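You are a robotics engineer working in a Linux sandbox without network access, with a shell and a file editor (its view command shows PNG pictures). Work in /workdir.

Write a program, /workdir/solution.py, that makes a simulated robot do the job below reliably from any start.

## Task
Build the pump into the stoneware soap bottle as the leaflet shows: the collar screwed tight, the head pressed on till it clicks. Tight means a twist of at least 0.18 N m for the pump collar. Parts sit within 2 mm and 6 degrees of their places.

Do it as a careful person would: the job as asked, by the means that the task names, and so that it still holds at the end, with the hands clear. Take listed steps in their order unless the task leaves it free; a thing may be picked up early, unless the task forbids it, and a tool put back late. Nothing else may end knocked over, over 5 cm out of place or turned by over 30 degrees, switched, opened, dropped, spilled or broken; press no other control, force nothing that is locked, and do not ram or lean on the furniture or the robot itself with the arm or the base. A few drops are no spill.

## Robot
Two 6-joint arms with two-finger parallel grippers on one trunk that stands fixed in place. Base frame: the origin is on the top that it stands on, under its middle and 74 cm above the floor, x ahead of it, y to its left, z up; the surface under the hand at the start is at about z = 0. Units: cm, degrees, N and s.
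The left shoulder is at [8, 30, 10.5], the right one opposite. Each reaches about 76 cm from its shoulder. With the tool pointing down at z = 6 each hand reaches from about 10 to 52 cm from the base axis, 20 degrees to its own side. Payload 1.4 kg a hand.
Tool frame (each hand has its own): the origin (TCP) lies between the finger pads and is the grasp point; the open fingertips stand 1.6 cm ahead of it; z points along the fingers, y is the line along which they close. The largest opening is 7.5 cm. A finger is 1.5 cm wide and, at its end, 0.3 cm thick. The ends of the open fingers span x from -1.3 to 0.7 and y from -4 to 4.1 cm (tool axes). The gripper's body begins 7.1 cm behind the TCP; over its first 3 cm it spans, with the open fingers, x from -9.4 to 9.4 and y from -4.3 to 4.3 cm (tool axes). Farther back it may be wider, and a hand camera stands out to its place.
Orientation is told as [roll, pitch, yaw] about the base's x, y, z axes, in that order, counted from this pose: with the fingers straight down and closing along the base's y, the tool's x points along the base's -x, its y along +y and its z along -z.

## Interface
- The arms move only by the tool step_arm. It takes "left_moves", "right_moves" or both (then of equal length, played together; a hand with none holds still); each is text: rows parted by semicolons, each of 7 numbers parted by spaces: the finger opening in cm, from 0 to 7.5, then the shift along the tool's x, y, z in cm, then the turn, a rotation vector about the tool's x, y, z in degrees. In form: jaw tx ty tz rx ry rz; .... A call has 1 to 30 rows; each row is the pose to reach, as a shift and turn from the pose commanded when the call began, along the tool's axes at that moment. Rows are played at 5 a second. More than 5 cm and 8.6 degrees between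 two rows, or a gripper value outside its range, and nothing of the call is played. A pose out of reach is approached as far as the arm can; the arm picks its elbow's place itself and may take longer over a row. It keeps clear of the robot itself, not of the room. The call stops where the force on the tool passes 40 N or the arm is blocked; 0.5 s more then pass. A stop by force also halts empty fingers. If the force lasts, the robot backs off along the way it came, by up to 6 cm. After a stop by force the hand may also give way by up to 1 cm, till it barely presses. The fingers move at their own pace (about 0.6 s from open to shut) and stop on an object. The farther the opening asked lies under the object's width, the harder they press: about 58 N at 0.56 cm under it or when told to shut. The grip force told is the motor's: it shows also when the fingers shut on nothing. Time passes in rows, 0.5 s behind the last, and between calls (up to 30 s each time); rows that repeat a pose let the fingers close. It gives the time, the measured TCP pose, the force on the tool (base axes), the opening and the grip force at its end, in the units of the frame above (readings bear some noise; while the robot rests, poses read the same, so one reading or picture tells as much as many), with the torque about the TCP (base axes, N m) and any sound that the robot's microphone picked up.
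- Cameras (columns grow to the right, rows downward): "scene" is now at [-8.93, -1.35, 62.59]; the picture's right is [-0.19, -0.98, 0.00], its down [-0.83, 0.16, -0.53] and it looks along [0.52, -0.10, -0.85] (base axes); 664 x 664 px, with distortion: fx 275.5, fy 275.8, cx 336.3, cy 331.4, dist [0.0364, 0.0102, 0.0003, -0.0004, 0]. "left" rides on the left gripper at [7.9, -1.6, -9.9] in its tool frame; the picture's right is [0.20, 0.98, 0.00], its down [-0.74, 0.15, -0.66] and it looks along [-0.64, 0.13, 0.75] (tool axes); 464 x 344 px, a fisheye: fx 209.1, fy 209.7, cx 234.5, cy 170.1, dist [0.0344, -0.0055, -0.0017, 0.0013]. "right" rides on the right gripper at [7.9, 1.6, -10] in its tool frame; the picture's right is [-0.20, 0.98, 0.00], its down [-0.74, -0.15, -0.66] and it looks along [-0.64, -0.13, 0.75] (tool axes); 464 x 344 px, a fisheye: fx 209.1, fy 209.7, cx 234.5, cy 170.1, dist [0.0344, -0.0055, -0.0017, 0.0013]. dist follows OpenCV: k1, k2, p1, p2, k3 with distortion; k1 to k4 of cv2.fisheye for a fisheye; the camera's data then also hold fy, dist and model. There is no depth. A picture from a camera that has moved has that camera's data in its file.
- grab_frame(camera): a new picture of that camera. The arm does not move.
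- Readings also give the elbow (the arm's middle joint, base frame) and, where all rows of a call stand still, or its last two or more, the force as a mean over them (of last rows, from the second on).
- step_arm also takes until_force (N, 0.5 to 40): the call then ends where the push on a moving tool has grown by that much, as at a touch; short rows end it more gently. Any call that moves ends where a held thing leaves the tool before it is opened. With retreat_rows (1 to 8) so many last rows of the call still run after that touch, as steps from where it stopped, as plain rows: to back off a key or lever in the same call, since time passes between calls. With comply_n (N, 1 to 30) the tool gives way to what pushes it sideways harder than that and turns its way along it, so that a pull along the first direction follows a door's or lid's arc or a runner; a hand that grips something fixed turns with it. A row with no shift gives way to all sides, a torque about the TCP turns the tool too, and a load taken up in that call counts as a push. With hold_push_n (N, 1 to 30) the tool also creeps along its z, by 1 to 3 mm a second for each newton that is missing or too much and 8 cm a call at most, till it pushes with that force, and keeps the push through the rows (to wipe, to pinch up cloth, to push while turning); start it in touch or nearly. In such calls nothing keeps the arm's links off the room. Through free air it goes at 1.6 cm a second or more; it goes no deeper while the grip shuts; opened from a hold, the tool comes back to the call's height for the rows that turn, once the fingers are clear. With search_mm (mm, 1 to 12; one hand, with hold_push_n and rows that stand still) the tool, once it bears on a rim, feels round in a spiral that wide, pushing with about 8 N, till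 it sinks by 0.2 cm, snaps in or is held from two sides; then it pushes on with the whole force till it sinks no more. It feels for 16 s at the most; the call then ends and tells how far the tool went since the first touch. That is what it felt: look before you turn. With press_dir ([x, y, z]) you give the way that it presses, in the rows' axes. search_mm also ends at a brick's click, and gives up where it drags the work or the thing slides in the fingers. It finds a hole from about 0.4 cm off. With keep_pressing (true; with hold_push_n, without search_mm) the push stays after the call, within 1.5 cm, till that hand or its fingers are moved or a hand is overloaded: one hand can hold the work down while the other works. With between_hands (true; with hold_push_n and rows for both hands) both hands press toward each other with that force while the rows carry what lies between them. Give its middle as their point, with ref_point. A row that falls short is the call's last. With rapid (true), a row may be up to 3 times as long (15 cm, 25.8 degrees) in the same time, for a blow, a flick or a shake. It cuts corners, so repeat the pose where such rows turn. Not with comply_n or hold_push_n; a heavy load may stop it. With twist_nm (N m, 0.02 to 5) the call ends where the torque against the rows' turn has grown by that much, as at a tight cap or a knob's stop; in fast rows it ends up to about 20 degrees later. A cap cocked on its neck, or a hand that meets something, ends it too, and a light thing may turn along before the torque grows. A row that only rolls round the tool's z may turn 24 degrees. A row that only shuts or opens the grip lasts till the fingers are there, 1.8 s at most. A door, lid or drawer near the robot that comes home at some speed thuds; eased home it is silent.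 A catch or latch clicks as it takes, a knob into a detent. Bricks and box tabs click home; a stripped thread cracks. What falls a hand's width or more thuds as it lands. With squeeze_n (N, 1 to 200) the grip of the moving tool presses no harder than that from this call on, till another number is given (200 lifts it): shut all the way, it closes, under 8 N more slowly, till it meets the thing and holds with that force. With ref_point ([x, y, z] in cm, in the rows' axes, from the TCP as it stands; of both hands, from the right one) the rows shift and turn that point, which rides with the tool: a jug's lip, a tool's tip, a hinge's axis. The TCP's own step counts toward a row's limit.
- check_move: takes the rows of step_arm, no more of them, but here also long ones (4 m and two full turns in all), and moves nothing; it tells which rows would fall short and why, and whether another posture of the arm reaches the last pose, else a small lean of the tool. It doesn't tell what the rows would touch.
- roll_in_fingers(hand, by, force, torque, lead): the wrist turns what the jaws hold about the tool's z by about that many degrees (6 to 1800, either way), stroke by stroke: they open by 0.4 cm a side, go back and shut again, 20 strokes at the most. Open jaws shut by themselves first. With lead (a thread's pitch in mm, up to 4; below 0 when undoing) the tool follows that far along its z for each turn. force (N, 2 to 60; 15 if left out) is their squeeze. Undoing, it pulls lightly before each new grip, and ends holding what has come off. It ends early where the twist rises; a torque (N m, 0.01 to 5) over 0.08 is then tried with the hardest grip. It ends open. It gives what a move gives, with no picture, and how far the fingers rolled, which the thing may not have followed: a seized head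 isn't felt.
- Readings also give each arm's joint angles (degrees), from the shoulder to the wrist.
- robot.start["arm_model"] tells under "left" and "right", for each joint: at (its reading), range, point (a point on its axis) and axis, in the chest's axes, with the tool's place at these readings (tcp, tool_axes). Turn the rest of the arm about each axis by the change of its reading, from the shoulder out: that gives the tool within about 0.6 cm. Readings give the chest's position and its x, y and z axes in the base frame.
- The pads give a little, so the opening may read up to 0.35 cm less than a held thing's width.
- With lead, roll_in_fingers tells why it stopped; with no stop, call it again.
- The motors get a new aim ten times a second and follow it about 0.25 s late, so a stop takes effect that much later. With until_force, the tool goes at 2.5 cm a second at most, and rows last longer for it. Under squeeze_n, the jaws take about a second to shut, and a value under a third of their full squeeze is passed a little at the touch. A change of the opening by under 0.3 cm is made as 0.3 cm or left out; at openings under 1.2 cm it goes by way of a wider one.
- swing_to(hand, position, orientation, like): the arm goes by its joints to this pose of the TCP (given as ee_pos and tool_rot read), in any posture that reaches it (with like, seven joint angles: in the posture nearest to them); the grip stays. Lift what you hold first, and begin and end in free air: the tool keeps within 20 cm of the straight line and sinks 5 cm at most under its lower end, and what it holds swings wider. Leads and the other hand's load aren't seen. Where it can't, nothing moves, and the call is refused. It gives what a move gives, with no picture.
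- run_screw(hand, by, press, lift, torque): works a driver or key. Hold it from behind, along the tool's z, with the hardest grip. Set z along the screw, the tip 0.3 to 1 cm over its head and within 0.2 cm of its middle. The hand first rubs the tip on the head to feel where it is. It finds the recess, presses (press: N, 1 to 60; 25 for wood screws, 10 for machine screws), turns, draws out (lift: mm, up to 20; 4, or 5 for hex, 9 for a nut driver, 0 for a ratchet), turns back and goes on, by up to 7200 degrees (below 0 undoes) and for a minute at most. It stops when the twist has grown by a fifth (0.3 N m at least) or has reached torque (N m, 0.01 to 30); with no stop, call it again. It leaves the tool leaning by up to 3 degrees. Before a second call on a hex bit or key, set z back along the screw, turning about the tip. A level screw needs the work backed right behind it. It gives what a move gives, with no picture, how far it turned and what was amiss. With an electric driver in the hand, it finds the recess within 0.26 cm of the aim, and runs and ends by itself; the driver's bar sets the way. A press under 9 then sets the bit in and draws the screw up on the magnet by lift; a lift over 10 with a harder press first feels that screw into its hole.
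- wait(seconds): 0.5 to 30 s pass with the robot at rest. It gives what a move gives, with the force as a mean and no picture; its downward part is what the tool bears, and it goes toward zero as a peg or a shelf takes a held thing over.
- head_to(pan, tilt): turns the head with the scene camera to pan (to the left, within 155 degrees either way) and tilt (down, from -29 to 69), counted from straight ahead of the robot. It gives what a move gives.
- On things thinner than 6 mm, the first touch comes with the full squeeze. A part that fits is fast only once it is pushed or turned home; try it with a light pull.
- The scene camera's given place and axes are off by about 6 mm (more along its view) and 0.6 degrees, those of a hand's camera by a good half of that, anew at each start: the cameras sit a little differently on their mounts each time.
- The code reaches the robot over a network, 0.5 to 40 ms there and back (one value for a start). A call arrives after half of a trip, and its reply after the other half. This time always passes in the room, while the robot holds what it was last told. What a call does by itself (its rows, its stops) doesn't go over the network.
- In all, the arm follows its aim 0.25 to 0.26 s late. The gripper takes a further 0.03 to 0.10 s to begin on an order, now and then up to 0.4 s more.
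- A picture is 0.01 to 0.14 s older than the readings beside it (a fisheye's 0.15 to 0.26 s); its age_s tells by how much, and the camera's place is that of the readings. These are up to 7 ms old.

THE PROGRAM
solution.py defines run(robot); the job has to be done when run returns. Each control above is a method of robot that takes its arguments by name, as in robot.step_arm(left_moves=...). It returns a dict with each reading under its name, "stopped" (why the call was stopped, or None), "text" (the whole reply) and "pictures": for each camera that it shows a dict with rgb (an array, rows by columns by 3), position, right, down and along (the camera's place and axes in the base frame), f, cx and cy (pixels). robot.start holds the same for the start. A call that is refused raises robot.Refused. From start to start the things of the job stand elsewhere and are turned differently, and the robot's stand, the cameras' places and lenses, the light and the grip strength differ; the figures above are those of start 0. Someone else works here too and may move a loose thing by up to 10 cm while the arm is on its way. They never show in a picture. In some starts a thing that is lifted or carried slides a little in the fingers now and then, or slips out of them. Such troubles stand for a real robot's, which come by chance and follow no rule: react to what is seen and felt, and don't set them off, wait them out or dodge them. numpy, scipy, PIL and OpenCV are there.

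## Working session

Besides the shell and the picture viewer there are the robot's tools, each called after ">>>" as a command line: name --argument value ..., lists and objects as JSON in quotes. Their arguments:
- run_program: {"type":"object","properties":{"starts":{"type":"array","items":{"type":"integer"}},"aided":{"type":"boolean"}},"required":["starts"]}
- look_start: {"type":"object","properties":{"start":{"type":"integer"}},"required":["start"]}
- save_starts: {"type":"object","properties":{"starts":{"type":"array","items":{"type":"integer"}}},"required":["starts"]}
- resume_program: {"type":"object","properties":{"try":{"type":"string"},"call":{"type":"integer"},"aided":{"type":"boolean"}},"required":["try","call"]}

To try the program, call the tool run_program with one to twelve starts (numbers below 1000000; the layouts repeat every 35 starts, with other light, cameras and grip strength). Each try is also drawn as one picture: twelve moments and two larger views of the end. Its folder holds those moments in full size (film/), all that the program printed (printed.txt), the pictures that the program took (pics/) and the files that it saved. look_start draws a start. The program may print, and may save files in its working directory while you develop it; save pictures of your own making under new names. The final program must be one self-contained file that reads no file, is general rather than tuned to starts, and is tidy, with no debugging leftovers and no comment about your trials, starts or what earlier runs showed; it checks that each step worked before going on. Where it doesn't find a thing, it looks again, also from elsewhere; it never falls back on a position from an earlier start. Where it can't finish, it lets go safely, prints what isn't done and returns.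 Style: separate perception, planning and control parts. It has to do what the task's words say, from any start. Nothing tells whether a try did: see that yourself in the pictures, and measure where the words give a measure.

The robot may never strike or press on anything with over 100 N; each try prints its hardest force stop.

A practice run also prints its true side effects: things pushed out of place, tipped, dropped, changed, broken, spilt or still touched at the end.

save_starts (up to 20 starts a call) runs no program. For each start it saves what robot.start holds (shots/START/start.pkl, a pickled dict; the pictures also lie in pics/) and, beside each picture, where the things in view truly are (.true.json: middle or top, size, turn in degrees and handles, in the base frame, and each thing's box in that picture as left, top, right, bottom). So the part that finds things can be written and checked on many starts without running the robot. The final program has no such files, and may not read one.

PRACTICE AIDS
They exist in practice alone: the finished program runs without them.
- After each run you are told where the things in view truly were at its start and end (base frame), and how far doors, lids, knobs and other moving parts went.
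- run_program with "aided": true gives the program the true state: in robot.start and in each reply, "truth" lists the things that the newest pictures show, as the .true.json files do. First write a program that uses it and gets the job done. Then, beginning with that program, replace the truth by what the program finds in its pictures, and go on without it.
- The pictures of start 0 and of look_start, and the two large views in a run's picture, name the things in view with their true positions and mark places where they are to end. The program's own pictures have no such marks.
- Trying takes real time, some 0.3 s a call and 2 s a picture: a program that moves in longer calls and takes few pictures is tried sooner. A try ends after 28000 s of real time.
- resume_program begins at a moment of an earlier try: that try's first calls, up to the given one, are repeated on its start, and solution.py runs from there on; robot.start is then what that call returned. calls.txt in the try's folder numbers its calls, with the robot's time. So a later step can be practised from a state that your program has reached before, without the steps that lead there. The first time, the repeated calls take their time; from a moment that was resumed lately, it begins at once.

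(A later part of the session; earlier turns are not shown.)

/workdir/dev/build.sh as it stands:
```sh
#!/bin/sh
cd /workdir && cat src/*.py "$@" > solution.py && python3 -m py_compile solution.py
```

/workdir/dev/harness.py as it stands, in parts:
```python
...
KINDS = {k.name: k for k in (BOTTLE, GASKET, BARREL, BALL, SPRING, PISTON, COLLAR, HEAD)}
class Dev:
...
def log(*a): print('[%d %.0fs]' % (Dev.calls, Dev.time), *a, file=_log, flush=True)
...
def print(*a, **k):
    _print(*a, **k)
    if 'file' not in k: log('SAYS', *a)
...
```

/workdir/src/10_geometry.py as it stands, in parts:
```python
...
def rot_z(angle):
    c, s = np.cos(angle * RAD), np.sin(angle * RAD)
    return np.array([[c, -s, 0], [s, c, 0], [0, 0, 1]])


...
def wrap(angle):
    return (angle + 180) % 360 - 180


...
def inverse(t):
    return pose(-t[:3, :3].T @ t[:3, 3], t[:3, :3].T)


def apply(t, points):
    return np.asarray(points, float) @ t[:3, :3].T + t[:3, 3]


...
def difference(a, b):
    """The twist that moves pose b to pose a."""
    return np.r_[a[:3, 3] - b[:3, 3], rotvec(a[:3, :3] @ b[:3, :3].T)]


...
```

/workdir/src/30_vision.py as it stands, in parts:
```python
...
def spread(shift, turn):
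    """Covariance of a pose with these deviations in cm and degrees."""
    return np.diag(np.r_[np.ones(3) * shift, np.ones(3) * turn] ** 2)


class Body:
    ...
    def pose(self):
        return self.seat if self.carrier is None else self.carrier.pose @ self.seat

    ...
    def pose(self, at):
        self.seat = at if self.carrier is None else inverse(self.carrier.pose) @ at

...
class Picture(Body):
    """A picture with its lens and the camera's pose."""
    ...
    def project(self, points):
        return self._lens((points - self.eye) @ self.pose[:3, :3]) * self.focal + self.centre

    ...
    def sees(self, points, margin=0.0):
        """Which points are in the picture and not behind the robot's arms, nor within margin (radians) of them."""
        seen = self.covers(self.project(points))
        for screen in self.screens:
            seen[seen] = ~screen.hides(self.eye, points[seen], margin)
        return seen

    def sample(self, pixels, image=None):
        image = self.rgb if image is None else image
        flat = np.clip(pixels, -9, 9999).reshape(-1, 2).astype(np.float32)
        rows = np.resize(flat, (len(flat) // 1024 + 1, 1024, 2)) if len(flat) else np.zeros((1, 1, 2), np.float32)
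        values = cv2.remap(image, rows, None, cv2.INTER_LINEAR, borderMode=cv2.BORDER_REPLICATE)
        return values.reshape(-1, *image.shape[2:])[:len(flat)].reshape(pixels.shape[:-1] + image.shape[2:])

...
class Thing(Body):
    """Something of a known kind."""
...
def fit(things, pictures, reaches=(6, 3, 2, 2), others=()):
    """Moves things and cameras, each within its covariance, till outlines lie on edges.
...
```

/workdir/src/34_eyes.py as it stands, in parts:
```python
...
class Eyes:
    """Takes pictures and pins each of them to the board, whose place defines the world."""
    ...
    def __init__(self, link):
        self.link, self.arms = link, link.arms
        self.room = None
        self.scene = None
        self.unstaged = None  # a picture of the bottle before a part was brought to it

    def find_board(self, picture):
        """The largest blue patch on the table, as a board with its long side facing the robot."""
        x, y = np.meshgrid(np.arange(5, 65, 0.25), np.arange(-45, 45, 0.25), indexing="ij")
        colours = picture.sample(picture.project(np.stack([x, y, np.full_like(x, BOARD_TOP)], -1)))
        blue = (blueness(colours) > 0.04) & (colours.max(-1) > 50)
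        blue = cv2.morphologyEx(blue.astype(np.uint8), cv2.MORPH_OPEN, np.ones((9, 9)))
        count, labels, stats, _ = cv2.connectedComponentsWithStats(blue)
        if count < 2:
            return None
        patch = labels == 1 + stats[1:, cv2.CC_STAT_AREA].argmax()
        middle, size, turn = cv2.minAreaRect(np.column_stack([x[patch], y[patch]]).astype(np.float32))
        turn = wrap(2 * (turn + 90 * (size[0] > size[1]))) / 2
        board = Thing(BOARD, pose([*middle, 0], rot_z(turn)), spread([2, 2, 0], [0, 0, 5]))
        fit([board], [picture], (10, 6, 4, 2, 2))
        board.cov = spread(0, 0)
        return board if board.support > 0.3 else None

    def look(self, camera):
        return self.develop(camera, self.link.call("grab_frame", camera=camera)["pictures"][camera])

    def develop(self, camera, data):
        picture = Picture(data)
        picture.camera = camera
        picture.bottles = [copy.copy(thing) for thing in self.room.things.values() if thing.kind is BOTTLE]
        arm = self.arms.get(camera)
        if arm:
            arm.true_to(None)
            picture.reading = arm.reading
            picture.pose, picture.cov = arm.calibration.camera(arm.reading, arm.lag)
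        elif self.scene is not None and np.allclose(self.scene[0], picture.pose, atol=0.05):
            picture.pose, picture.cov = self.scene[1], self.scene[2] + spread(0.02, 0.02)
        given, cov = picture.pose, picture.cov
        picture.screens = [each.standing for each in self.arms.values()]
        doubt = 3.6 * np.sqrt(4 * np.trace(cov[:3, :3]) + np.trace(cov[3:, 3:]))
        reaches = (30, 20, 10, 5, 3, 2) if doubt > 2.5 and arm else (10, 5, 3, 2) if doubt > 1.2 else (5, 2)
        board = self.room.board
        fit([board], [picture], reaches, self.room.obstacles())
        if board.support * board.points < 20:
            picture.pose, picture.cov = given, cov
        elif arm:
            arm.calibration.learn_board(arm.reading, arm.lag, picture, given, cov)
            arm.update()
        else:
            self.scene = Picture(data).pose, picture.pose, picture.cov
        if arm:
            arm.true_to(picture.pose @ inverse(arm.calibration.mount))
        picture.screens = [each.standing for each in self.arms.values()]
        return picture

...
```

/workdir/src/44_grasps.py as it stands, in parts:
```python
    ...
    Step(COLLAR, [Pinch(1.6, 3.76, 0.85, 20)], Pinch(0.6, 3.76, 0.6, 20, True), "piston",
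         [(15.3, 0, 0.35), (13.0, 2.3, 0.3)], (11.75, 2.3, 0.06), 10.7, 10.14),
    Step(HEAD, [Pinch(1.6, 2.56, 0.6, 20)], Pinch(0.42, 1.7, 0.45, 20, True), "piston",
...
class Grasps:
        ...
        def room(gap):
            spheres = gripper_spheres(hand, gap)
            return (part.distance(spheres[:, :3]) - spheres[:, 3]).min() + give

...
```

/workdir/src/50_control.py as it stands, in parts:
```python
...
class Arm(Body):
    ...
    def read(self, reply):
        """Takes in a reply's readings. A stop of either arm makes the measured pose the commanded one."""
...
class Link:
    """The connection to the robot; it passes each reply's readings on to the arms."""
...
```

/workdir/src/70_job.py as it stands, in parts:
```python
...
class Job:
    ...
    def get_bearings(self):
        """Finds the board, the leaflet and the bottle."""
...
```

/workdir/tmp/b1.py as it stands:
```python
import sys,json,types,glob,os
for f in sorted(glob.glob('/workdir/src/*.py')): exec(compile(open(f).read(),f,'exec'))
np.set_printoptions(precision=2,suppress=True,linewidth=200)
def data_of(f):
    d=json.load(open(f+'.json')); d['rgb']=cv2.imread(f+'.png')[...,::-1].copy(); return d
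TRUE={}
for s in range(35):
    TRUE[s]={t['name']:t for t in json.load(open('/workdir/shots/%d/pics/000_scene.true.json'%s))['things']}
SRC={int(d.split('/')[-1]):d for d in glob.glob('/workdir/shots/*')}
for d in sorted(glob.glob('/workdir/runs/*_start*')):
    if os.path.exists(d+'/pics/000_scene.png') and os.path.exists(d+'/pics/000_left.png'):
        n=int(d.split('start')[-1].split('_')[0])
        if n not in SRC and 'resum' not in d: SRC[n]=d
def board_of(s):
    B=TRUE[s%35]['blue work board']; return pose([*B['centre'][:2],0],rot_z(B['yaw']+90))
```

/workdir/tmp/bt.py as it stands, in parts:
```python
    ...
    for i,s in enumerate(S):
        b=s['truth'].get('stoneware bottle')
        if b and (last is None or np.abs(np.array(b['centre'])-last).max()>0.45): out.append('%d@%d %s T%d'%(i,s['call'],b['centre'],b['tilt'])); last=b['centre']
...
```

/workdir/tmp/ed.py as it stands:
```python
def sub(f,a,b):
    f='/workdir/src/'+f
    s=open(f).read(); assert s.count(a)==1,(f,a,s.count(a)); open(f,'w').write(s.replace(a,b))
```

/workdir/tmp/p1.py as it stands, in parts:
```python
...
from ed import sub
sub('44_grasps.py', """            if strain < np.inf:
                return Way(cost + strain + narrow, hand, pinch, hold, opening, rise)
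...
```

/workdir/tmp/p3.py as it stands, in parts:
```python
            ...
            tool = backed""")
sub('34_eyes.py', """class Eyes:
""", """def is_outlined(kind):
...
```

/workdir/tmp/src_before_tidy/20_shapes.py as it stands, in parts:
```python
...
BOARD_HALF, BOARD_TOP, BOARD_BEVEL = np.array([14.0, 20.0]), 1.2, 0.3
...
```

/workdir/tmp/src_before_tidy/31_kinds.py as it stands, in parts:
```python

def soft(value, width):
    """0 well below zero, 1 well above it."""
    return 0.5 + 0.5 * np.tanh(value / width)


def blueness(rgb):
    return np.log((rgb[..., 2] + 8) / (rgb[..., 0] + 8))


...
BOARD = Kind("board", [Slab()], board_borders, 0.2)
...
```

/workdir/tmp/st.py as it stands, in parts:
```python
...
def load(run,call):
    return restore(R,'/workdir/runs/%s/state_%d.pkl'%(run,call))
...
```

```bash
cd /workdir && cat > tmp/e1.py <<'E'
import sys; sys.path.insert(0,'tmp')
from ed import sub
sub('34_eyes.py','''        self.unstaged = None  # a picture of the bottle before a part was brought to it

    def find_board(self, picture):
        """The largest blue patch on the table, as a board with its long side facing the robot."""
        x, y = np.meshgrid(np.arange(5, 65, 0.25), np.arange(-45, 45, 0.25), indexing="ij")
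        colours = picture.sample(picture.project(np.stack([x, y, np.full_like(x, BOARD_TOP)], -1)))
        blue = (blueness(colours) > 0.04) & (colours.max(-1) > 50)
        blue = cv2.morphologyEx(blue.astype(np.uint8), cv2.MORPH_OPEN, np.ones((9, 9)))
''','''        self.unstaged = None  # a picture of the bottle before a part was brought to it
        self.casts = defaultdict(list)  # by how much the board has looked too blue to each camera

    def balance(self, picture, board):
        """Takes the colour cast out of a picture, going by all that its camera has shown of the board."""
        points = apply(board.pose, np.mgrid[-11:12:2, -17:18:2, BOARD_TOP:2].reshape(3, -1).T)
        points, casts = points[picture.sees(points)], self.casts[picture.camera]
        if len(points) > 40:
            casts.append(np.median(blueness(picture.sample(picture.project(points)))) - BOARD_BLUENESS)
        cast = np.clip(np.median(casts or 0), -0.25, 0.25)
        picture.rgb = picture.rgb * np.exp([cast / 2, 0, -cast / 2]).astype(np.float32)

    def find_board(self, picture):
        """The largest patch that is bluer than the table, as a board with its long side facing the robot."""
        x, y = np.meshgrid(np.arange(5, 65, 0.25), np.arange(-45, 45, 0.25), indexing="ij")
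        colours = picture.sample(picture.project(np.stack([x, y, np.full_like(x, BOARD_TOP)], -1)))
        blues, lit = blueness(colours), colours.max(-1) > 50
        blue = (blues > np.percentile(blues[lit], [25, 90]) @ [0.35, 0.65]) & lit
        blue = cv2.morphologyEx(blue.astype(np.uint8), cv2.MORPH_OPEN, np.ones((9, 9)))
''')
sub('34_eyes.py','''        fit([board], [picture], (10, 6, 4, 2, 2))
''','''        self.balance(picture, board)
        fit([board], [picture], (10, 6, 4, 2, 2))
''')
sub('34_eyes.py','''        doubt = 3.6 * np.sqrt(4 * np.trace(cov[:3, :3]) + np.trace(cov[3:, 3:]))
        reaches = (30, 20, 10, 5, 3, 2) if doubt > 2.5 and arm else (10, 5, 3, 2) if doubt > 1.2 else (5, 2)
        board = self.room.board
''','''        doubt = 3.6 * np.sqrt(4 * np.trace(cov[:3, :3]) + np.trace(cov[3:, 3:]))
        reaches = (30, 20, 10, 5, 3, 2) if doubt > 2.5 and arm else (10, 5, 3, 2) if doubt > 1.2 else (5, 2)
        board = self.room.board
        self.balance(picture, board)
''')
sub('31_kinds.py','''def soft(value, width):''','''BOARD_BLUENESS = 0.2  # in a picture without a colour cast


def soft(value, width):''')
sub('44_grasps.py','(11.75, 2.3, 0.06), 10.7, 10.14)','(11.75, 2.3, 0.06), 10.25, 10.14)')
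E
cp -r src tmp/src_v1; python3 tmp/e1.py; head -30 src/10_geometry.py; head -8 src/31_kinds.py; tail -5 src/30_vision.py | head -3; cat tmp/st.py; ls tmp/b*.py; nproc
```

```text
"""Builds the pump into the soap bottle: gasket, barrel, ball, spring, piston, collar and head.

Perception fits known shapes to the edges in the pictures, and learns from the work board how each
arm differs from its readings. Planning chooses grips, routes and places to look from. Control moves
the arms, one hand working while the other one watches. The job checks each step before the next.
Lengths are in cm and angles in degrees.
"""

import copy
import itertools
from collections import namedtuple

import cv2
import numpy as np
from scipy.linalg import block_diag
from scipy.spatial import ConvexHull
from scipy.spatial.distance import cdist
from scipy.spatial.transform import Rotation

# ======================================================================================
# GEOMETRY: rigid poses (4 x 4 matrices) and the kinematics of the arms
# ======================================================================================

RAD = np.pi / 180
UP = np.array([0.0, 0.0, 1.0])
SIDE = {"left": 1, "right": -1}
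OTHER = {"left": "right", "right": "left"}


def unit(v):


BOARD_BLUENESS = 0.2  # in a picture without a colour cast


def soft(value, width):
    """0 well below zero, 1 well above it."""
    return 0.5 + 0.5 * np.tanh(value / width)
        body.cov = cov[6 * i:6 * i + 6, 6 * i:6 * i + 6]
    found = (np.abs(offsets - rates @ step) < 0.9) & (clear > 0.3)
    for thing in things:
import sys,pickle,glob,os
os.makedirs('/tmp/w',exist_ok=True);os.chdir('/tmp/w')
for f in sorted(glob.glob('/workdir/src/*.py'))+['/workdir/dev/harness.py']: exec(compile(open(f).read(),f,'exec'))
class R: start={}
def load(run,call):
    return restore(R,'/workdir/runs/%s/state_%d.pkl'%(run,call))
def fits(run): return pickle.load(open('/workdir/runs/%s/trace.pkl'%run,'rb'))['fits']
tmp/b1.py
tmp/b2.py
tmp/b3.py
tmp/bt.py
2
```

```bash
cd /workdir && sed -i 's/^from collections import namedtuple/from collections import defaultdict, namedtuple/' src/10_geometry.py && cat > tmp/wb1.py <<'E'
exec(open('/workdir/tmp/b1.py').read())
import pickle
st0=pickle.load(open('/workdir/shots/0/start.pkl','rb'))
class Rb: start=st0; Refused=Exception
link=Link(Rb)
rows=[]
for s in sorted(SRC):
    eyes=Eyes(link); d=data_of(SRC[s]+'/pics/000_scene')
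    p=Picture(d); p.screens=[a.standing for a in link.arms.values()]
    b=eyes.find_board(p)
    if b is None: print(s,'none'); continue
    e=difference(b.pose,board_of(s)); e[5]=wrap(2*e[5])/2
    rows.append((s,np.hypot(*e[:2]),e[5],b.support,b.points,eyes.casts[None][0]))
r=np.array(rows); print(len(r)); print(np.percentile(r[:,1:],[0,5,50,95,100],axis=0))
print(r[np.argsort(r[:,3])[:8]]); print(r[np.argsort(-r[:,1])[:8]]); print(r[np.argsort(r[:,5])[[0,1,2,-3,-2,-1]]])
E
time python3 tmp/wb1.py
```

```text
25 none
160
[[  0.03  -1.1    0.8  196.    -0.2 ]
 [  0.49  -0.67   0.83 202.    -0.09]
 [  1.33   0.06   0.88 216.    -0.  ]
 [  2.09   0.79   0.95 216.     0.09]
 [  3.06   1.06   0.97 216.     0.16]]
[[  34.      0.99    0.02    0.8   216.     -0.02]
 [ 303.      1.3     0.49    0.81  216.     -0.06]
 [1056.      1.09   -0.4     0.82  206.      0.05]
 [ 146.      1.77   -0.42    0.82  216.     -0.03]
 [  17.      0.17   -0.16    0.82  216.      0.15]
 [ 147.      0.24   -0.31    0.82  214.     -0.03]
 [  31.      2.13   -0.19    0.83  204.     -0.02]
 [ 241.      0.53    0.17    0.83  216.      0.09]]
[[1041.      3.06    0.79    0.86  216.      0.  ]
 [  49.      2.64    0.12    0.86  196.     -0.08]
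 [1042.      2.2     0.36    0.87  208.     -0.05]
 [ 229.      2.15    0.32    0.83  200.      0.05]
 [  31.      2.13   -0.19    0.83  204.     -0.02]
 [  18.      2.13   -0.35    0.84  216.     -0.02]
 [  28.      2.13   -0.29    0.85  202.      0.16]
 [1001.      2.12    0.26    0.88  216.      0.01]]
[[ 400.      1.27   -0.06    0.97  216.     -0.2 ]
 [1003.      0.29    0.74    0.86  216.     -0.16]
 [ 302.      1.61    0.27    0.89  216.     -0.14]
 [ 307.      1.39   -0.33    0.86  216.      0.14]
 [  17.      0.17   -0.16    0.82  216.      0.15]
 [  28.      2.13   -0.29    0.85  202.      0.16]]
real	0m22.503s
user	0m38.239s
sys	0m2.257s
```

```bash
cd /workdir && cat > tmp/wb2.py <<'E'
exec(open('/workdir/tmp/b1.py').read())
out=[];ims=[]
for s in sorted(SRC):
    p=Picture(data_of(SRC[s]+'/pics/000_scene'))
    x, y = np.meshgrid(np.arange(5, 65, 0.25), np.arange(-45, 45, 0.25), indexing="ij")
    pts=np.stack([x, y, np.full_like(x, BOARD_TOP)], -1)
    colours = p.sample(p.project(pts))
    blues, lit = blueness(colours), colours.max(-1) > 50
    on=(np.abs(apply(inverse(board_of(s)),pts)[...,:2])<BOARD_HALF-2).all(-1)&lit
    out.append((s,*np.percentile(blues[lit],[25,50,90]),*np.percentile(blues[on],[10,50]),np.percentile(blues[lit], [25, 90]) @ [0.35, 0.65]))
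    if s==25: cv2.imwrite('tmp/v.png',np.hstack([colours[...,::-1],np.dstack([255*((blues>out[-1][-1])&lit)]*3)]))
r=np.array(out); print(r[r[:,0]==25]); d=r[:,1:]-r[:,5:6]; print(np.percentile(d,[0,5,50,95,100],axis=0))
E
python3 tmp/wb2.py
```

```text
[[25.   -0.28 -0.21  0.33  0.03  0.33  0.11]]
[[-0.63 -0.57 -0.01 -0.3   0.   -0.22]
 [-0.62 -0.54 -0.01 -0.26  0.   -0.22]
 [-0.54 -0.47 -0.   -0.21  0.   -0.19]
 [-0.42 -0.36  0.   -0.12  0.   -0.15]
 [-0.39 -0.32  0.02 -0.09  0.   -0.13]][ WARN:0@1.392] global loadsave.cpp:1063 imwrite_ Unsupported depth image for selected encoder is fallbacked to CV_8U.
```

View /workdir/tmp/v.png

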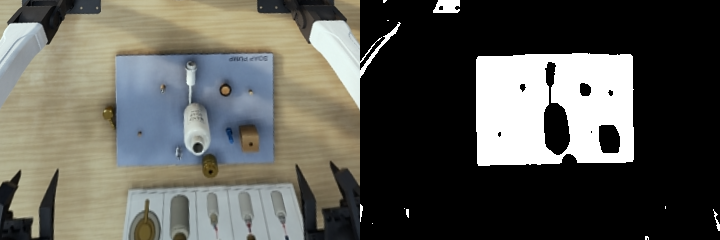

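```bash
cd /workdir && python3 - <<'E'
import re
s=open('src/34_eyes.py').read()
a=s.index('    def find_board'); b=s.index('    def look(self, camera)')
s=s[:a]+'''    def find_board(self, picture):
        """The place of the board's size and shape that is bluest beside the table round it; or None."""
        points = np.moveaxis(np.mgrid[5:65:0.5, -45:45:0.5, BOARD_TOP:2], 0, -1)[:, :, 0]
        blues = blueness(picture.sample(picture.project(points)))
        blues = np.clip(blues, *np.percentile(blues, [25, 90])) - np.median(blues)
        cells, matches = np.moveaxis(np.mgrid[-28:28.1:0.5, -28:28.1:0.5], 0, -1), []
        for turn in range(-90, 90, 3):
            out = (np.abs(cells @ rot_z(turn)[:2, :2]) - BOARD_HALF).max(-1)
            scores = cv2.filter2D(blues, -1, -np.sign(out) * (np.abs(out) < 2.5), borderType=cv2.BORDER_CONSTANT)
            matches.append((scores.max(), turn, points.reshape(-1, 3)[scores.argmax()]))
        _, turn, middle = max(matches)
        board = Thing(BOARD, pose([*middle[:2], 0], rot_z(turn)), spread([2, 2, 0], [0, 0, 5]))
        self.balance(picture, board)
        fit([board], [picture], (10, 6, 4, 2, 2))
        board.cov = spread(0, 0)
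        return board if board.support > 0.6 else None

'''+s[b:]
open('src/34_eyes.py','w').write(s)
E
time python3 tmp/wb1.py
```

```text
161
[[  0.08  -1.15   0.81 196.    -0.2 ]
 [  0.45  -0.69   0.83 202.    -0.09]
 [  1.31   0.04   0.88 216.    -0.  ]
 [  2.12   0.8    0.95 216.     0.1 ]
 [  3.05   1.11   0.98 216.     0.17]]
[[ 303.      1.36    0.59    0.81  216.     -0.06]
 [1056.      1.09   -0.45    0.82  206.      0.05]
 [ 146.      1.77   -0.46    0.82  216.     -0.03]
 [  31.      2.17   -0.11    0.83  204.     -0.03]
 [1021.      1.38   -0.71    0.83  216.      0.04]
 [  17.      0.16   -0.14    0.83  216.      0.15]
 [  35.      0.15   -0.69    0.83  216.      0.05]
 [ 229.      2.12    0.35    0.83  200.      0.05]]
[[1041.      3.05    0.73    0.86  216.      0.  ]
 [  49.      2.63    0.13    0.86  196.     -0.08]
 [1042.      2.26    0.37    0.86  208.     -0.04]
 [  31.      2.17   -0.11    0.83  204.     -0.03]
 [1001.      2.14    0.21    0.88  216.      0.01]
 [  18.      2.14   -0.36    0.84  216.     -0.02]
 [  28.      2.14   -0.33    0.85  202.      0.17]
 [  32.      2.13   -0.28    0.9   204.     -0.  ]]
[[ 400.      1.25   -0.03    0.98  216.     -0.2 ]
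 [1003.      0.26    0.8     0.86  216.     -0.16]
 [ 302.      1.58    0.26    0.88  216.     -0.14]
 [ 307.      1.37   -0.35    0.85  216.      0.14]
 [  17.      0.16   -0.14    0.83  216.      0.15]
 [  28.      2.14   -0.33    0.85  202.      0.17]]
real	0m50.934s
user	1m8.569s
sys	0m2.333s
```

```bash
cd /workdir && cat > tmp/wb3.py <<'E'
exec(open('/workdir/tmp/b1.py').read())
import pickle
def note(*a): pass
st0=pickle.load(open('/workdir/shots/0/start.pkl','rb'))
rows=[]; rng=np.random.default_rng(1)
for s in sorted(SRC)[int(sys.argv[1])::2]:
    st=dict(st0); st['pictures']={c:data_of(SRC[s]+'/pics/000_'+c) for c in ('scene','left','right')}
    extra=rng.choice([-0.12,0.12]); gain=np.exp([-extra/2,0,extra/2])*rng.uniform(0.75,1.15)
    d=st['pictures']['scene']; d['rgb']=np.clip(d['rgb']*gain,0,255).astype(np.uint8)
    class Rb: start=st; Refused=Exception
    job=Job(Rb)
    try: job.get_bearings()
    except Exception as e: print(s,'fail',repr(e)); continue
    b=job.room.things['bottle']; T=TRUE[s%35]['stoneware bottle']['centre']
    rel=apply(inverse(job.room.board.pose),b.position)[:2]-apply(inverse(board_of(s)),np.array(T))[:2]
    rows.append((s,*rel,job.room.board.support,*job.eyes.casts[None][:1],extra))
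r=np.array(rows); print(len(r)); print(np.percentile(r[:,1:],[0,5,50,95,100],axis=0))
print(r[np.argsort(-np.hypot(*(r[:,1:3]-np.median(r[:,1:3],0)).T))[:4]])
E
(OMP_NUM_THREADS=1 python3 tmp/wb3.py 0 > tmp/o0 2>&1 & OMP_NUM_THREADS=1 python3 tmp/wb3.py 1 > tmp/o1 2>&1; wait); cat tmp/o0 tmp/o1
```

```text
81
[[-0.41 -0.11  0.83 -0.26 -0.12]
 [-0.33 -0.05  0.84 -0.19 -0.12]
 [-0.2   0.07  0.88 -0.02 -0.12]
 [ 0.07  0.17  0.95  0.16  0.12]
 [ 0.17  0.27  0.97  0.19  0.12]]
[[331.     0.17   0.11   0.85   0.08   0.12]
 [296.     0.13   0.05   0.84   0.16   0.12]
 [ 30.     0.13   0.05   0.85  -0.12  -0.12]
 [147.     0.08   0.04   0.84   0.09   0.12]]
80
[[-0.39 -0.1   0.81 -0.23 -0.12]
 [-0.37 -0.05  0.82 -0.18 -0.12]
 [-0.22  0.04  0.88 -0.05 -0.12]
 [ 0.03  0.16  0.95  0.19  0.12]
 [ 0.21  0.22  0.97  0.27  0.12]]
[[  35.      0.2     0.15    0.82    0.16    0.12]
 [1004.      0.21    0.07    0.84    0.16    0.12]
 [  15.      0.14   -0.03    0.91   -0.16   -0.12]
 [1030.      0.08   -0.01    0.94   -0.06   -0.12]]
```

```bash
cd /workdir && grep -n "def run" -B2 -A25 dev/harness.py | head -60; cat dev/sum.sh
```

```text
101-    tag, Dev.tag = Dev.tag, 'survey'; r = _survey(self, arm); Dev.tag = tag; return r
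102-Job.survey = survey
103:def run(robot):
104-    try:
105-        if robot.start.get('time_s', 0) > 1:
106-            job = restore(robot, RESUME)
107-            try:
108-                for step in STEPS:
109-                    if step.name in job.to_do: job.build(step)
110-            except Trouble as trouble: print(trouble)
111-            job.clear_away(); print('to do', job.to_do)
112-        else:
113-            for t in robot.start.get('truth', []): Dev.truth[t['name']] = dict(t, call=0)
114-            Dev.job = Job(robot); Dev.job.run()
115-    except Exception:
116-        log(traceback.format_exc()); _print(traceback.format_exc()[-700:])
117-    finally:
118-        for n in KINDS: log('END', rel(n))
119-        dump()
120-SHARED = STEPS + [p for s in STEPS for p in (*s.pinches, s.spare)] + [BODY_PINCH, SPOUT_PINCH]
121-class _P(pickle.Pickler):
122-    def persistent_id(s, o):
123-        if o is Dev.job.link.robot: return 'robot'
124-        if isinstance(o, (Step, Pinch)) and o in SHARED: return 'shared:%d' % SHARED.index(o)
125-        if isinstance(o, Backdrop): return 'none'
126-        if isinstance(o, Kind) and o.name in KINDS: return 'kind:' + o.name
127-        if isinstance(o, type) or callable(o) and hasattr(o, '__code__'):
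128-            if globals().get(o.__name__) is o: return 'global:' + o.__name__
#!/bin/sh
# one line a run: dips by part, sayings, real time
for d in /workdir/runs/$1*; do
  printf "%s dips" ${d##*_}; for p in spring piston collar head; do printf " %s" $(grep -c "dipped $p" $d/log.txt); done
  printf " gates %s twist %s " $(grep -c "] gate" $d/log.txt) $(grep "tighten turn" $d/log.txt | tail -1 | sed 's/.*twist \([^ ]*\) holder \([^ ]*\).*/\1\/\2/')
  grep "END TRUE \(gasket\|ball\|spring\|collar\|head\)" $d/log.txt | sed 's/.*origin \[ *[^ ]* *[^ ]* *\([^] ]*\) *\].*/\1/' | tr '\n' ' '
  grep -c "snap" $d/log.txt | tr '\n' ' '; tail -1 $d/log.txt | sed 's/.*real/real/; s/ cpu.*//'
done
```

```bash
cd /workdir && python3 - <<'E'
s=open('dev/harness.py').read()
s=s.replace("        for n in KINDS: log('END', rel(n))\n","        for c, v in getattr(Dev.job.eyes, 'casts', {}).items(): log('CAST', c, len(v), np.round(v[:4], 2), np.round(np.percentile(v, [5, 25, 50, 75, 95]), 2) if v else '')\n        for n in KINDS: log('END', rel(n))\n")
open('dev/harness.py','w').write(s)
E
sh dev/build.sh dev/harness.py
```

```text
(no output)
```

>>> run_program --starts '[400,474,1003,2001,2002,2003]' --aided true

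```text
start 400: the program ran to its end; ended at 1227 s after 753 calls; force stops 0; side effects: none; picture: runs/055_start400/film.png
truly, at the start (base frame, cm): stoneware bottle middle [34.1, 2.4, 6.4], turned -30.0 degrees; neck gasket middle [27.8, 14.4, 2.3], turned -94.0 degrees; pump barrel middle [42.0, -5.6, 2.2], turned -2.0 degrees; valve ball middle [26.2, -1.0, 2.9], turned -94.0 degrees; pump spring middle [16.4, 13.0, 0.7], turned -82.0 degrees; pump piston middle [34.5, 17.1, 3.0], turned -122.0 degrees; pump collar middle [21.5, -14.6, 2.0], turned 53.0 degrees; pump head middle [21.8, 23.5, 2.3], turned -135.0 degrees; blue work board middle [32.7, 6.6, 2.4], turned -94.0 degrees; soap pump leaflet middle [60.5, 1.0, 13.3], turned -87.0 degrees; salts carton middle [54.5, 65.5, 1.0], turned -175.0 degrees
truly, at the end (base frame, cm): stoneware bottle middle [34.2, 2.2, 6.4], turned -38.0 degrees; pump piston middle [34.2, 2.1, 13.4], turned 128.0 degrees; pump collar middle [34.2, 2.2, 11.9], turned 46.0 degrees; pump head middle [33.1, 1.1, 15.4], turned -46.0 degrees; blue work board middle [32.8, 6.6, 2.4], turned -94.0 degrees
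the head has slipped out of the fingers
the head has slipped out of the fingers
The pump is built.

start 474: the program ran to its end; ended at 951 s after 607 calls; force stops 0; side effects: none; picture: runs/055_start474/film.png
truly, at the start (base frame, cm): stoneware bottle middle [34.8, 3.8, 6.4], turned -102.0 degrees; neck gasket middle [27.6, 19.5, 2.3], turned -100.0 degrees; pump barrel middle [40.3, -2.4, 2.2], turned 32.0 degrees; pump spring middle [37.0, 25.3, 2.3], turned 136.0 degrees; pump piston middle [28.7, 0.6, 3.0], turned 105.0 degrees; pump collar middle [43.7, 12.0, 2.7], turned 126.0 degrees; pump head middle [20.4, 26.3, 1.3], turned 114.0 degrees; blue work board middle [31.8, 11.2, 2.4], turned -100.0 degrees; soap pump leaflet middle [64.0, 2.5, 13.3], turned -81.0 degrees; salts carton middle [54.5, 65.5, 1.0], turned -175.0 degrees
truly, at the end (base frame, cm): stoneware bottle middle [35.0, 3.8, 6.4], turned -106.0 degrees; pump piston middle [35.0, 3.8, 13.4], turned 92.0 degrees; pump collar middle [35.0, 3.8, 11.9], turned 147.0 degrees; pump head middle [35.1, 5.4, 15.4], turned 179.0 degrees; blue work board middle [31.8, 11.2, 2.4], turned -100.0 degrees
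The pump is built.

start 1003: the program ran to its end; ended at 1222 s after 730 calls; force stops 0; side effects: none; picture: runs/055_start1003/film.png
truly, at the start (base frame, cm): stoneware bottle middle [40.8, 10.2, 6.4], turned 60.0 degrees; neck gasket middle [27.8, 11.4, 2.3], turned -90.0 degrees; pump barrel middle [44.4, -6.5, 2.2], turned 28.0 degrees; valve ball middle [27.3, -4.1, 2.9], turned -90.0 degrees; pump spring middle [19.7, 15.5, 2.3], turned -170.0 degrees; pump piston middle [28.9, 0.0, 3.0], turned -118.0 degrees; pump collar middle [42.2, -19.1, 1.9], turned 4.0 degrees; pump head middle [33.6, -14.0, 2.3], turned 92.0 degrees; blue work board middle [33.3, 3.9, 2.4], turned -90.0 degrees; soap pump leaflet middle [62.9, 6.8, 13.3], turned -87.0 degrees; salts carton middle [54.5, 65.5, 1.0], turned -175.0 degrees
truly, at the end (base frame, cm): stoneware bottle middle [40.8, 10.2, 6.4], turned 55.0 degrees; pump piston middle [40.9, 10.2, 13.4], turned 160.0 degrees; pump collar middle [40.8, 10.2, 11.9], turned 53.0 degrees; pump head middle [39.8, 9.1, 15.3], turned -47.0 degrees; blue work board middle [33.3, 3.9, 2.4], turned -90.0 degrees; soap pump leaflet middle [62.9, 6.8, 13.3], turned -87.0 degrees
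the head has slipped out of the fingers
the head has slipped out of the fingers
The pump is built.

start 2001: the program ran to its end; ended at 1102 s after 680 calls; force stops 0; side effects: none; picture: runs/055_start2001/film.png
truly, at the start (base frame, cm): stoneware bottle middle [39.9, 3.7, 6.4], turned 167.0 degrees; neck gasket middle [25.2, 4.0, 2.3], turned -82.0 degrees; pump barrel middle [34.2, -19.6, 2.3], turned 23.0 degrees; valve ball middle [26.8, -11.4, 2.9], turned -82.0 degrees; pump spring middle [37.2, 15.0, 2.3], turned 34.0 degrees; pump piston middle [30.2, -9.6, 3.0], turned -31.0 degrees; pump collar middle [27.9, 15.1, 2.7], turned 129.0 degrees; pump head middle [25.6, -24.1, 2.3], turned 61.0 degrees; soap pump leaflet middle [59.9, -11.4, 13.3], turned -91.0 degrees; salts carton middle [54.5, 50.5, 1.0], turned -175.0 degrees; blue work board middle [31.6, -2.7, 2.4], turned -82.0 degrees; lavender soap middle [54.0, 58.5, 1.1], turned 175.0 degrees; nail brush middle [66.0, 50.5, 1.1], turned 170.0 degrees; gift box leaflet middle [35.1, 65.0, 13.3], turned 90.0 degrees; upper deck middle [18.5, 60.0, 1.0], turned -90.0 degrees; boat funnel middle [9.5, 53.5, 2.2], turned -90.0 degrees
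truly, at the end (base frame, cm): stoneware bottle middle [40.1, 3.8, 6.4], turned 161.0 degrees; pump piston middle [40.1, 3.8, 13.4], turned -19.0 degrees; pump collar middle [40.1, 3.8, 11.9], turned 103.0 degrees; pump head middle [41.7, 3.9, 15.3], turned 92.0 degrees; upper deck middle [18.5, 60.0, 1.0], turned -90.0 degrees; blue work board middle [31.7, -2.6, 2.4], turned -82.0 degrees; gift box leaflet middle [35.1, 65.0, 13.3], turned 90.0 degrees; salts carton middle [54.5, 50.5, 1.0], turned -175.0 degrees; soap pump leaflet middle [59.9, -11.4, 13.3], turned -91.0 degrees; lavender soap middle [54.0, 58.5, 1.1], turned 175.0 degrees
the left arm finds no way
The pump is built.

start 2002: the program ran to its end; ended at 892 s after 553 calls; force stops 0; side effects: none; picture: runs/055_start2002/film.png
truly, at the start (base frame, cm): stoneware bottle middle [37.9, 10.7, 6.4], turned -3.0 degrees; neck gasket middle [27.5, 19.5, 2.3], turned -90.0 degrees; pump barrel middle [46.1, -6.8, 2.2], turned -96.0 degrees; valve ball middle [27.0, 4.0, 2.9], turned -90.0 degrees; pump spring middle [17.5, 12.5, 1.1], turned -93.0 degrees; pump piston middle [32.8, 16.9, 3.0], turned -162.0 degrees; pump collar middle [32.9, 24.4, 2.7], turned -127.0 degrees; pump head middle [21.3, 19.8, 2.3], turned -108.0 degrees; blue work board middle [33.0, 12.0, 2.4], turned -90.0 degrees; soap pump leaflet middle [59.3, 17.5, 13.3], turned -90.0 degrees
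truly, at the end (base frame, cm): stoneware bottle middle [37.5, 10.8, 6.4], turned -22.0 degrees; pump piston middle [37.5, 10.8, 13.4], turned 92.0 degrees; pump collar middle [37.5, 10.8, 11.9], turned -163.0 degrees; pump head middle [36.0, 10.4, 15.3], turned -74.0 degrees; blue work board middle [33.0, 12.0, 2.4], turned -90.0 degrees; soap pump leaflet middle [59.3, 17.5, 13.3], turned -90.0 degrees
The pump is built.

start 2003: the program ran to its end; ended at 1270 s after 850 calls; force stops 0; side effects: none; picture: runs/055_start2003/film.png
truly, at the start (base frame, cm): stoneware bottle middle [34.4, -3.1, 6.4], turned -141.0 degrees; neck gasket middle [22.5, 4.5, 2.3], turned -90.0 degrees; pump barrel middle [32.2, 14.2, 2.2], turned -43.0 degrees; valve ball middle [22.0, -11.0, 2.9], turned -90.0 degrees; pump spring middle [25.8, 19.3, 1.1], turned -46.0 degrees; pump piston middle [26.9, -13.5, 3.0], turned -60.0 degrees; pump collar middle [20.8, 14.1, 2.7], turned 156.0 degrees; pump head middle [40.8, -14.4, 2.3], turned -121.0 degrees; salts carton middle [49.5, 55.5, 1.0], turned -175.0 degrees; soap pump leaflet middle [58.7, 3.9, 13.3], turned -96.0 degrees; blue work board middle [28.0, -3.0, 2.4], turned -90.0 degrees; nail brush middle [61.0, 55.5, 1.1], turned 170.0 degrees; lavender soap middle [49.0, 63.5, 1.1], turned 175.0 degrees; balm tin middle [60.5, 63.5, 1.0], turned 90.0 degrees; gift box leaflet middle [30.1, 70.0, 13.3], turned 90.0 degrees
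truly, at the end (base frame, cm): stoneware bottle middle [34.5, -2.9, 6.4], turned -144.0 degrees; pump piston middle [34.5, -2.9, 13.4], turned -94.0 degrees; pump collar middle [34.5, -2.9, 11.9], turned 129.0 degrees; pump head middle [34.1, -4.4, 15.4], turned -16.0 degrees; blue work board middle [28.0, -3.0, 2.4], turned -90.0 degrees; salts carton middle [49.5, 55.5, 1.0], turned -175.0 degrees; gift box leaflet middle [30.1, 70.0, 13.3], turned 90.0 degrees; soap pump leaflet middle [58.7, 3.9, 13.3], turned -96.0 degrees; upper deck middle [13.5, 65.0, 1.0], turned -90.0 degrees; lavender soap middle [49.0, 63.5, 1.1], turned 175.0 degrees; nail brush middle [61.0, 55.5, 1.1], turned 170.0 degrees
the spring has lodged in the barrel's mouth
the spring does not go in
The pump is built.
```

```bash
cd /workdir; sh dev/sum.sh 055; grep -h CAST runs/055*/log.txt | cut -c1-140; for r in runs/055*; do echo $r; grep -h "seat collar\|dipped collar" $r/log.txt | cut -c1-230; done
```

```text
start1003 dips 2 1 1 1 gates 22 twist 0.428/-0.377 10.46 7.6 8.3 9.23 13. 1 real 2349 s
start2001 dips 1 1 1 1 gates 25 twist 0.478/-0.485 10.46 7.6 8.3 9.23 13. 1 real 2504 s
start2002 dips 1 1 1 1 gates 21 twist 0.448/-0.415 10.46 7.6 8.3 9.23 13. 1 real 1789 s
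start2003 dips 6 1 1 1 gates 45 twist 0.429/-0.428 10.46 7.6 8.3 9.23 13.1 1 real 2887 s
start400 dips 1 1 1 1 gates 27 twist 0.546/-0.475 10.46 7.6 8.3 9.23 13.1 1 real 2660 s
start474 dips 1 1 1 1 gates 27 twist 0.428/-0.349 10.46 7.6 8.3 9.23 13.1 1 real 2101 s
[730 1222s] CAST None 1 [-0.16] [-0.16 -0.16 -0.16 -0.16 -0.16]
[730 1222s] CAST scene 94 [-0.15 -0.16 -0.16 -0.17] [-0.19 -0.18 -0.17 -0.16 -0.15]
[730 1222s] CAST left 84 [-0.19 -0.15 -0.15 -0.16] [-0.22 -0.16 -0.15 -0.13 -0.1 ]
[730 1222s] CAST right 69 [-0.05 -0.16 -0.16 -0.16] [-0.21 -0.17 -0.15 -0.11 -0.07]
[680 1102s] CAST None 1 [-0.02] [-0.02 -0.02 -0.02 -0.02 -0.02]
[680 1102s] CAST scene 72 [-0.02 -0.02 -0.01 -0.03] [-0.04 -0.03 -0.03 -0.02 -0.01]
[680 1102s] CAST left 78 [-0.05 -0.04 -0.05 -0.04] [-0.09 -0.08 -0.05 -0.04 -0.03]
[680 1102s] CAST right 53 [-0.01 -0.02 -0.02 -0.02] [-0.11 -0.01 -0.01 -0.01  0.01]
[553 892s] CAST None 1 [0.07] [0.07 0.07 0.07 0.07 0.07]
[553 892s] CAST scene 57 [0.07 0.07 0.06 0.05] [0.05 0.06 0.06 0.06 0.07]
[553 892s] CAST left 72 [0.02 0.02 0.02 0.03] [0.02 0.02 0.03 0.03 0.04]
[553 892s] CAST right 61 [-0.01 -0.01  0.    0.01] [-0.23 -0.    0.01  0.01  0.02]
[850 1270s] CAST None 1 [-0.04] [-0.04 -0.04 -0.04 -0.04 -0.04]
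[850 1270s] CAST scene 78 [-0.04 -0.04 -0.04 -0.05] [-0.06 -0.06 -0.05 -0.05 -0.04]
[850 1270s] CAST left 102 [-0.04 -0.04 -0.03 -0.03] [-0.34 -0.26 -0.04 -0.03 -0.02]
[850 1270s] CAST right 88 [-0.08 -0.08 -0.07 -0.07] [-0.09 -0.08 -0.08 -0.07 -0.07]
[753 1227s] CAST None 1 [-0.2] [-0.2 -0.2 -0.2 -0.2 -0.2]
[753 1227s] CAST scene 83 [-0.2  -0.2  -0.2  -0.21] [-0.22 -0.22 -0.21 -0.21 -0.2 ]
[753 1227s] CAST left 85 [-0.04 -0.04 -0.04 -0.04] [-0.06 -0.04 -0.04 -0.04 -0.02]
[753 1227s] CAST right 75 [-0.05 -0.05 -0.04 -0.04] [-0.06 -0.05 -0.04 -0.04 -0.02]
[607 951s] CAST None 1 [-0.03] [-0.03 -0.03 -0.03 -0.03 -0.03]
[607 951s] CAST scene 60 [-0.02 -0.02 -0.04 -0.04] [-0.05 -0.04 -0.04 -0.03 -0.03]
[607 951s] CAST left 82 [-0.   -0.02 -0.02 -0.01] [-0.03 -0.02 -0.01 -0.01 -0.  ]
[607 951s] CAST right 55 [-0.03 -0.04 -0.03 -0.02] [-0.24 -0.04 -0.02 -0.02 -0.02]
runs/055_start1003
[334 512s] dipped collar [-0.65] lag [-0.16  0.94  0.09 -0.19  0.17 -0.08] TRUE collar origin [ 0.2   0.1  11.14] tilt 1 yaw 64.0 (call 334) bottle [40.8, 10.2, 6.4] tilt 0 yaw 60.0
runs/055_start2001
[345 554s] dipped collar [-0.52] lag [-0.01  1.1   0.08 -0.09 -0.17  0.12] TRUE collar origin [ 0.1   0.   11.23] tilt 1 yaw 125.0 (call 345) bottle [39.8, 3.7, 6.4] tilt 0 yaw 167.0
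runs/055_start2002
[312 488s] dipped collar [-0.74] lag [0.   0.59 0.14 0.18 0.08 0.13] TRUE collar origin [ 0.1   0.   11.04] tilt 3 yaw -133.0 (call 312) bottle [37.9, 10.7, 6.4] tilt 0 yaw -3.0
runs/055_start2003
[545 786s] dipped collar [-0.5] lag [-0.04  0.92 -0.11 -0.14  0.19 -0.21] TRUE collar origin [ 0.1   0.1  11.34] tilt 2 yaw 148.0 (call 545) bottle [34.4, -3.1, 6.4] tilt 0 yaw -141.0
runs/055_start400
[363 553s] dipped collar [-0.67] lag [ 0.17  0.56  0.52 -0.35 -0.38  0.13] TRUE collar origin [ 0.   -0.1  11.14] tilt 1 yaw 60.0 (call 363) bottle [34.1, 2.4, 6.4] tilt 0 yaw -30.0
runs/055_start474
[341 531s] dipped collar [-0.68] lag [-0.04  0.94 -0.37  0.16  0.17  0.09] TRUE collar origin [ 0.   -0.1  11.14] tilt 3 yaw 158.0 (call 341) bottle [34.8, 3.8, 6.4] tilt 0 yaw -102.0
```

```bash
cd /workdir && cat dev/g.sh dev/r.sh; grep -n "SAY\|slipped" runs/055_start400/log.txt runs/055_start1003/log.txt | cut -c1-200; grep -n "no way" runs/055_start2001/log.txt | cut -c1-200; grep -o "^\[[0-9]* [0-9]*s\] [a-z]* [a-z]*\|bottle \[[^]]*\] tilt [0-9]* yaw [-0-9.]*" runs/055_start2002/log.txt | paste -s -d' ' | sed 's/ \[\([0-9]* [0-9]*s\)\]/\n[\1]/g' | grep yaw | awk '{y=$NF; if (y!=p) print; p=y}' | cut -c1-150
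```

```text
#!/bin/sh
# g.sh run pattern width count
grep "$2" /workdir/runs/$1/log.txt | grep -v "None \['stops so far: [0-9]*'\]" | sed 's/  */ /g; s/\[ /[/g; s/(call [0-9]*) //' | cut -c1-${3:-170} | head -${4:-25}
#!/bin/sh
# r.sh run from to [width]
awk -F'[[ ]' -v a=$2 -v b=$3 '$2>=a && $2<=b' /workdir/runs/$1/log.txt | grep -v "None \['stops so far: [0-9]*'\]\|found bottle NONE" | sed 's/  */ /g; s/\[ /[/g; s/(call [0-9]*) //; s/ bottle \[.*//' | cut -c1-${4:-200}
runs/055_start400/log.txt:250:[617 1007s] SAYS the head has slipped out of the fingers
runs/055_start400/log.txt:263:[649 1059s] SAYS the head has slipped out of the fingers
runs/055_start400/log.txt:302:[753 1227s] SAYS The pump is built.
runs/055_start1003/log.txt:207:[534 877s] SAYS the head has slipped out of the fingers
runs/055_start1003/log.txt:239:[623 1046s] SAYS the head has slipped out of the fingers
runs/055_start1003/log.txt:275:[730 1222s] SAYS The pump is built.
269:[605 997s] no way left 2.0 -0.74 4
270:[606 997s] no way left 2.0 -0.74 4
271:[607 997s] no way left 1.2 -0.74 4
272:[608 997s] no way left 0.6 -0.74 4
273:[608 997s] SAYS the left arm finds no way
[63 111s] gate gasket bottle [37.9, 10.7, 6.4] tilt 0 yaw -3.0
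[349 555s] stroke collar bottle [38.0, 10.7, 6.4] tilt 0 yaw -4.0
[377 610s] stroke collar bottle [38.0, 10.7, 6.4] tilt 0 yaw -5.0
[417 687s] stroke collar bottle [38.0, 10.7, 6.4] tilt 0 yaw -6.0
[426 699s] stroke collar bottle [37.5, 10.9, 6.4] tilt 0 yaw -22.0
```

```bash
cd /workdir && sh dev/r.sh 055_start2002 405 436 230; echo; sh dev/r.sh 055_start400 595 652 210
```

```text
[406 666s] measured #58 pics [159, 160] | bottle 0.94/259 t0.0 err [0.07 -0.04 0. ] | piston 0.65/48 t0.9 err [0.08 -0.05 -0.19] | collar 0.70/223 t0.3 err [0.03 -0.08 0.06]
[406 666s] stroke collar [9.39] lag [-0.36 0.73 -0.81 0.55 0.72 -0.61] TRUE collar origin [0. 0. 9.34] tilt 0 yaw -9.0
[417 687s] measured #59 pics [161, 162] | bottle 0.93/258 t0.0 err [0.06 -0.03 0. ] | piston 0.70/51 t0.9 err [0.08 -0.03 -0.19] | collar 0.70/225 t0.4 err [0.01 -0.08 0.07]
[417 687s] stroke collar [9.3] lag [-0.5 1.04 -1.08 0.77 0.75 -0.61] TRUE collar origin [0. 0. 9.23] tilt 0 yaw -129.0
[426 699s] measured #60 pics [163, 164] | bottle 0.95/257 t0.0 err [0.07 -0.02 0. ] | piston 0.75/49 t0.9 err [0.1 -0.02 -0.08] | collar 0.73/223 t0.3 err [0.02 -0.06 0.04]
[426 699s] stroke collar [9.28] lag [-0.4 1.01 -1.15 0.73 0.66 -0.34] TRUE collar origin [0. 0. 9.23] tilt 0 yaw -155.0
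[427 701s] CHECKPOINT tighten 427
[427 701s] TIGHTENING Strokes(cost=np.float64(2.055577589144859), hand='right', lean=np.int64(80), spin=np.int64(90), angle=30) [39.43 11.89 7.49] [-0.15 -0.55 -0.82]

[597 969s] rival head score 14.49 fit 0.77 t8 -> t1 support 0.76
[597 969s] rival head score 14.03 fit 0.71 t35 -> t29 support 0.47
[597 969s] rival head score 13.25 fit 0.77 t27 -> t24 support 0.58
[597 969s] rival head score 11.89 fit 0.70 t86 -> t95 support 0.35
[597 969s] measured #77 pics [205, 207] | head 0.75/264 t0.9 err [-0.04 0.06 -0.02]
[597 969s] WAY head cost 0.4 left 0 lean 30 open 3.8600000000000003 cpu 112
[602 984s] measured #78 pics [209] | head 0.58/143 t0.6 err [0.05 0.09 0. ]
[602 984s] fill head 0.983063 0.9072283
[609 993s] before grip head pad off [0.02 -0.01 -0.02] gap 3.89 q [-9. -18. 51. 46. -27. 62.] lag [0.46 0.04 0.08 0.11 -0.19 0.12]
[610 996s] gripped head pad off [0.02 -0.01 -0.03] gap 2.51 q [-9. -18. 51. 46. -27. 62.] lag [0.42 0.02 0.07 0.13 -0.13 0.11]
[615 1004s] measured #79 pics [211] | bottle 0.83/118 t0.0 err [0.13 0.09 0. ] | piston 0.75/29 t0.8 err [0.13 -0.02 -0.01] | collar 0.73/114 t0.3 err [0.13 0.07 0.01]
[617 1007s] NOTE step_arm stopped in row 6 (left hand): the held thing left the tool; the commanded pose is now the measured one ['stopped in row 6 (left hand): the held thing left the tool; the commanded pose 
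[617 1007s] SAYS the head has slipped out of the fingers
[628 1022s] newcomer head [27.13 21.01 1.6 ] 0.2988958
[631 1027s] found head fit 0.75 at [27.12 20.55 1.26] t5 err [-0.14 0.15 -0.08]
[634 1032s] rival head score 7.98 fit 0.80 t1 -> t0 support 0.72
[634 1032s] rival head score 7.10 fit 0.71 t27 -> t31 support 0.67
[634 1032s] measured #80 pics [219] | head 0.72/117 t0.0 err [-0.07 0.18 -0. ]
[634 1032s] WAY head cost 0.3 left 0 lean 30 open 3.8600000000000003 cpu 121
[638 1041s] measured #81 pics [221] | head 0.76/142 t0.5 err [-0.08 0.16 -0.05]
[638 1041s] fill head 0.99436396 0.8622476
[641 1045s] before grip head pad off [0.03 0.06 -0.01] gap 3.89 q [-30. -16. 51. 33. 18. -34.] lag [0.34 -0.01 0.13 -0.17 0.15 0.63]
[642 1048s] gripped head pad off [0.05 0.09 -0. ] gap 2.54 q [-30. -16. 51. 33. 18. -34.] lag [0.35 -0. 0.14 -0.17 0.06 0.63]
[647 1056s] measured #82 pics [223] | bottle 0.92/75 t0.0 err [0.16 -0.06 -0. ] | piston 0.77/19 t0.8 err [0.17 -0.18 -0.02] | collar 0.64/84 t0.3 err [0.16 -0.08 -0.01]
[649 1059s] NOTE step_arm stopped in row 10 (left hand): the held thing left the tool; the commanded pose is now the measured one ['stopped in row 10 (left hand): the held thing left the tool; the commanded pos
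[649 1059s] SAYS the head has slipped out of the fingers
```

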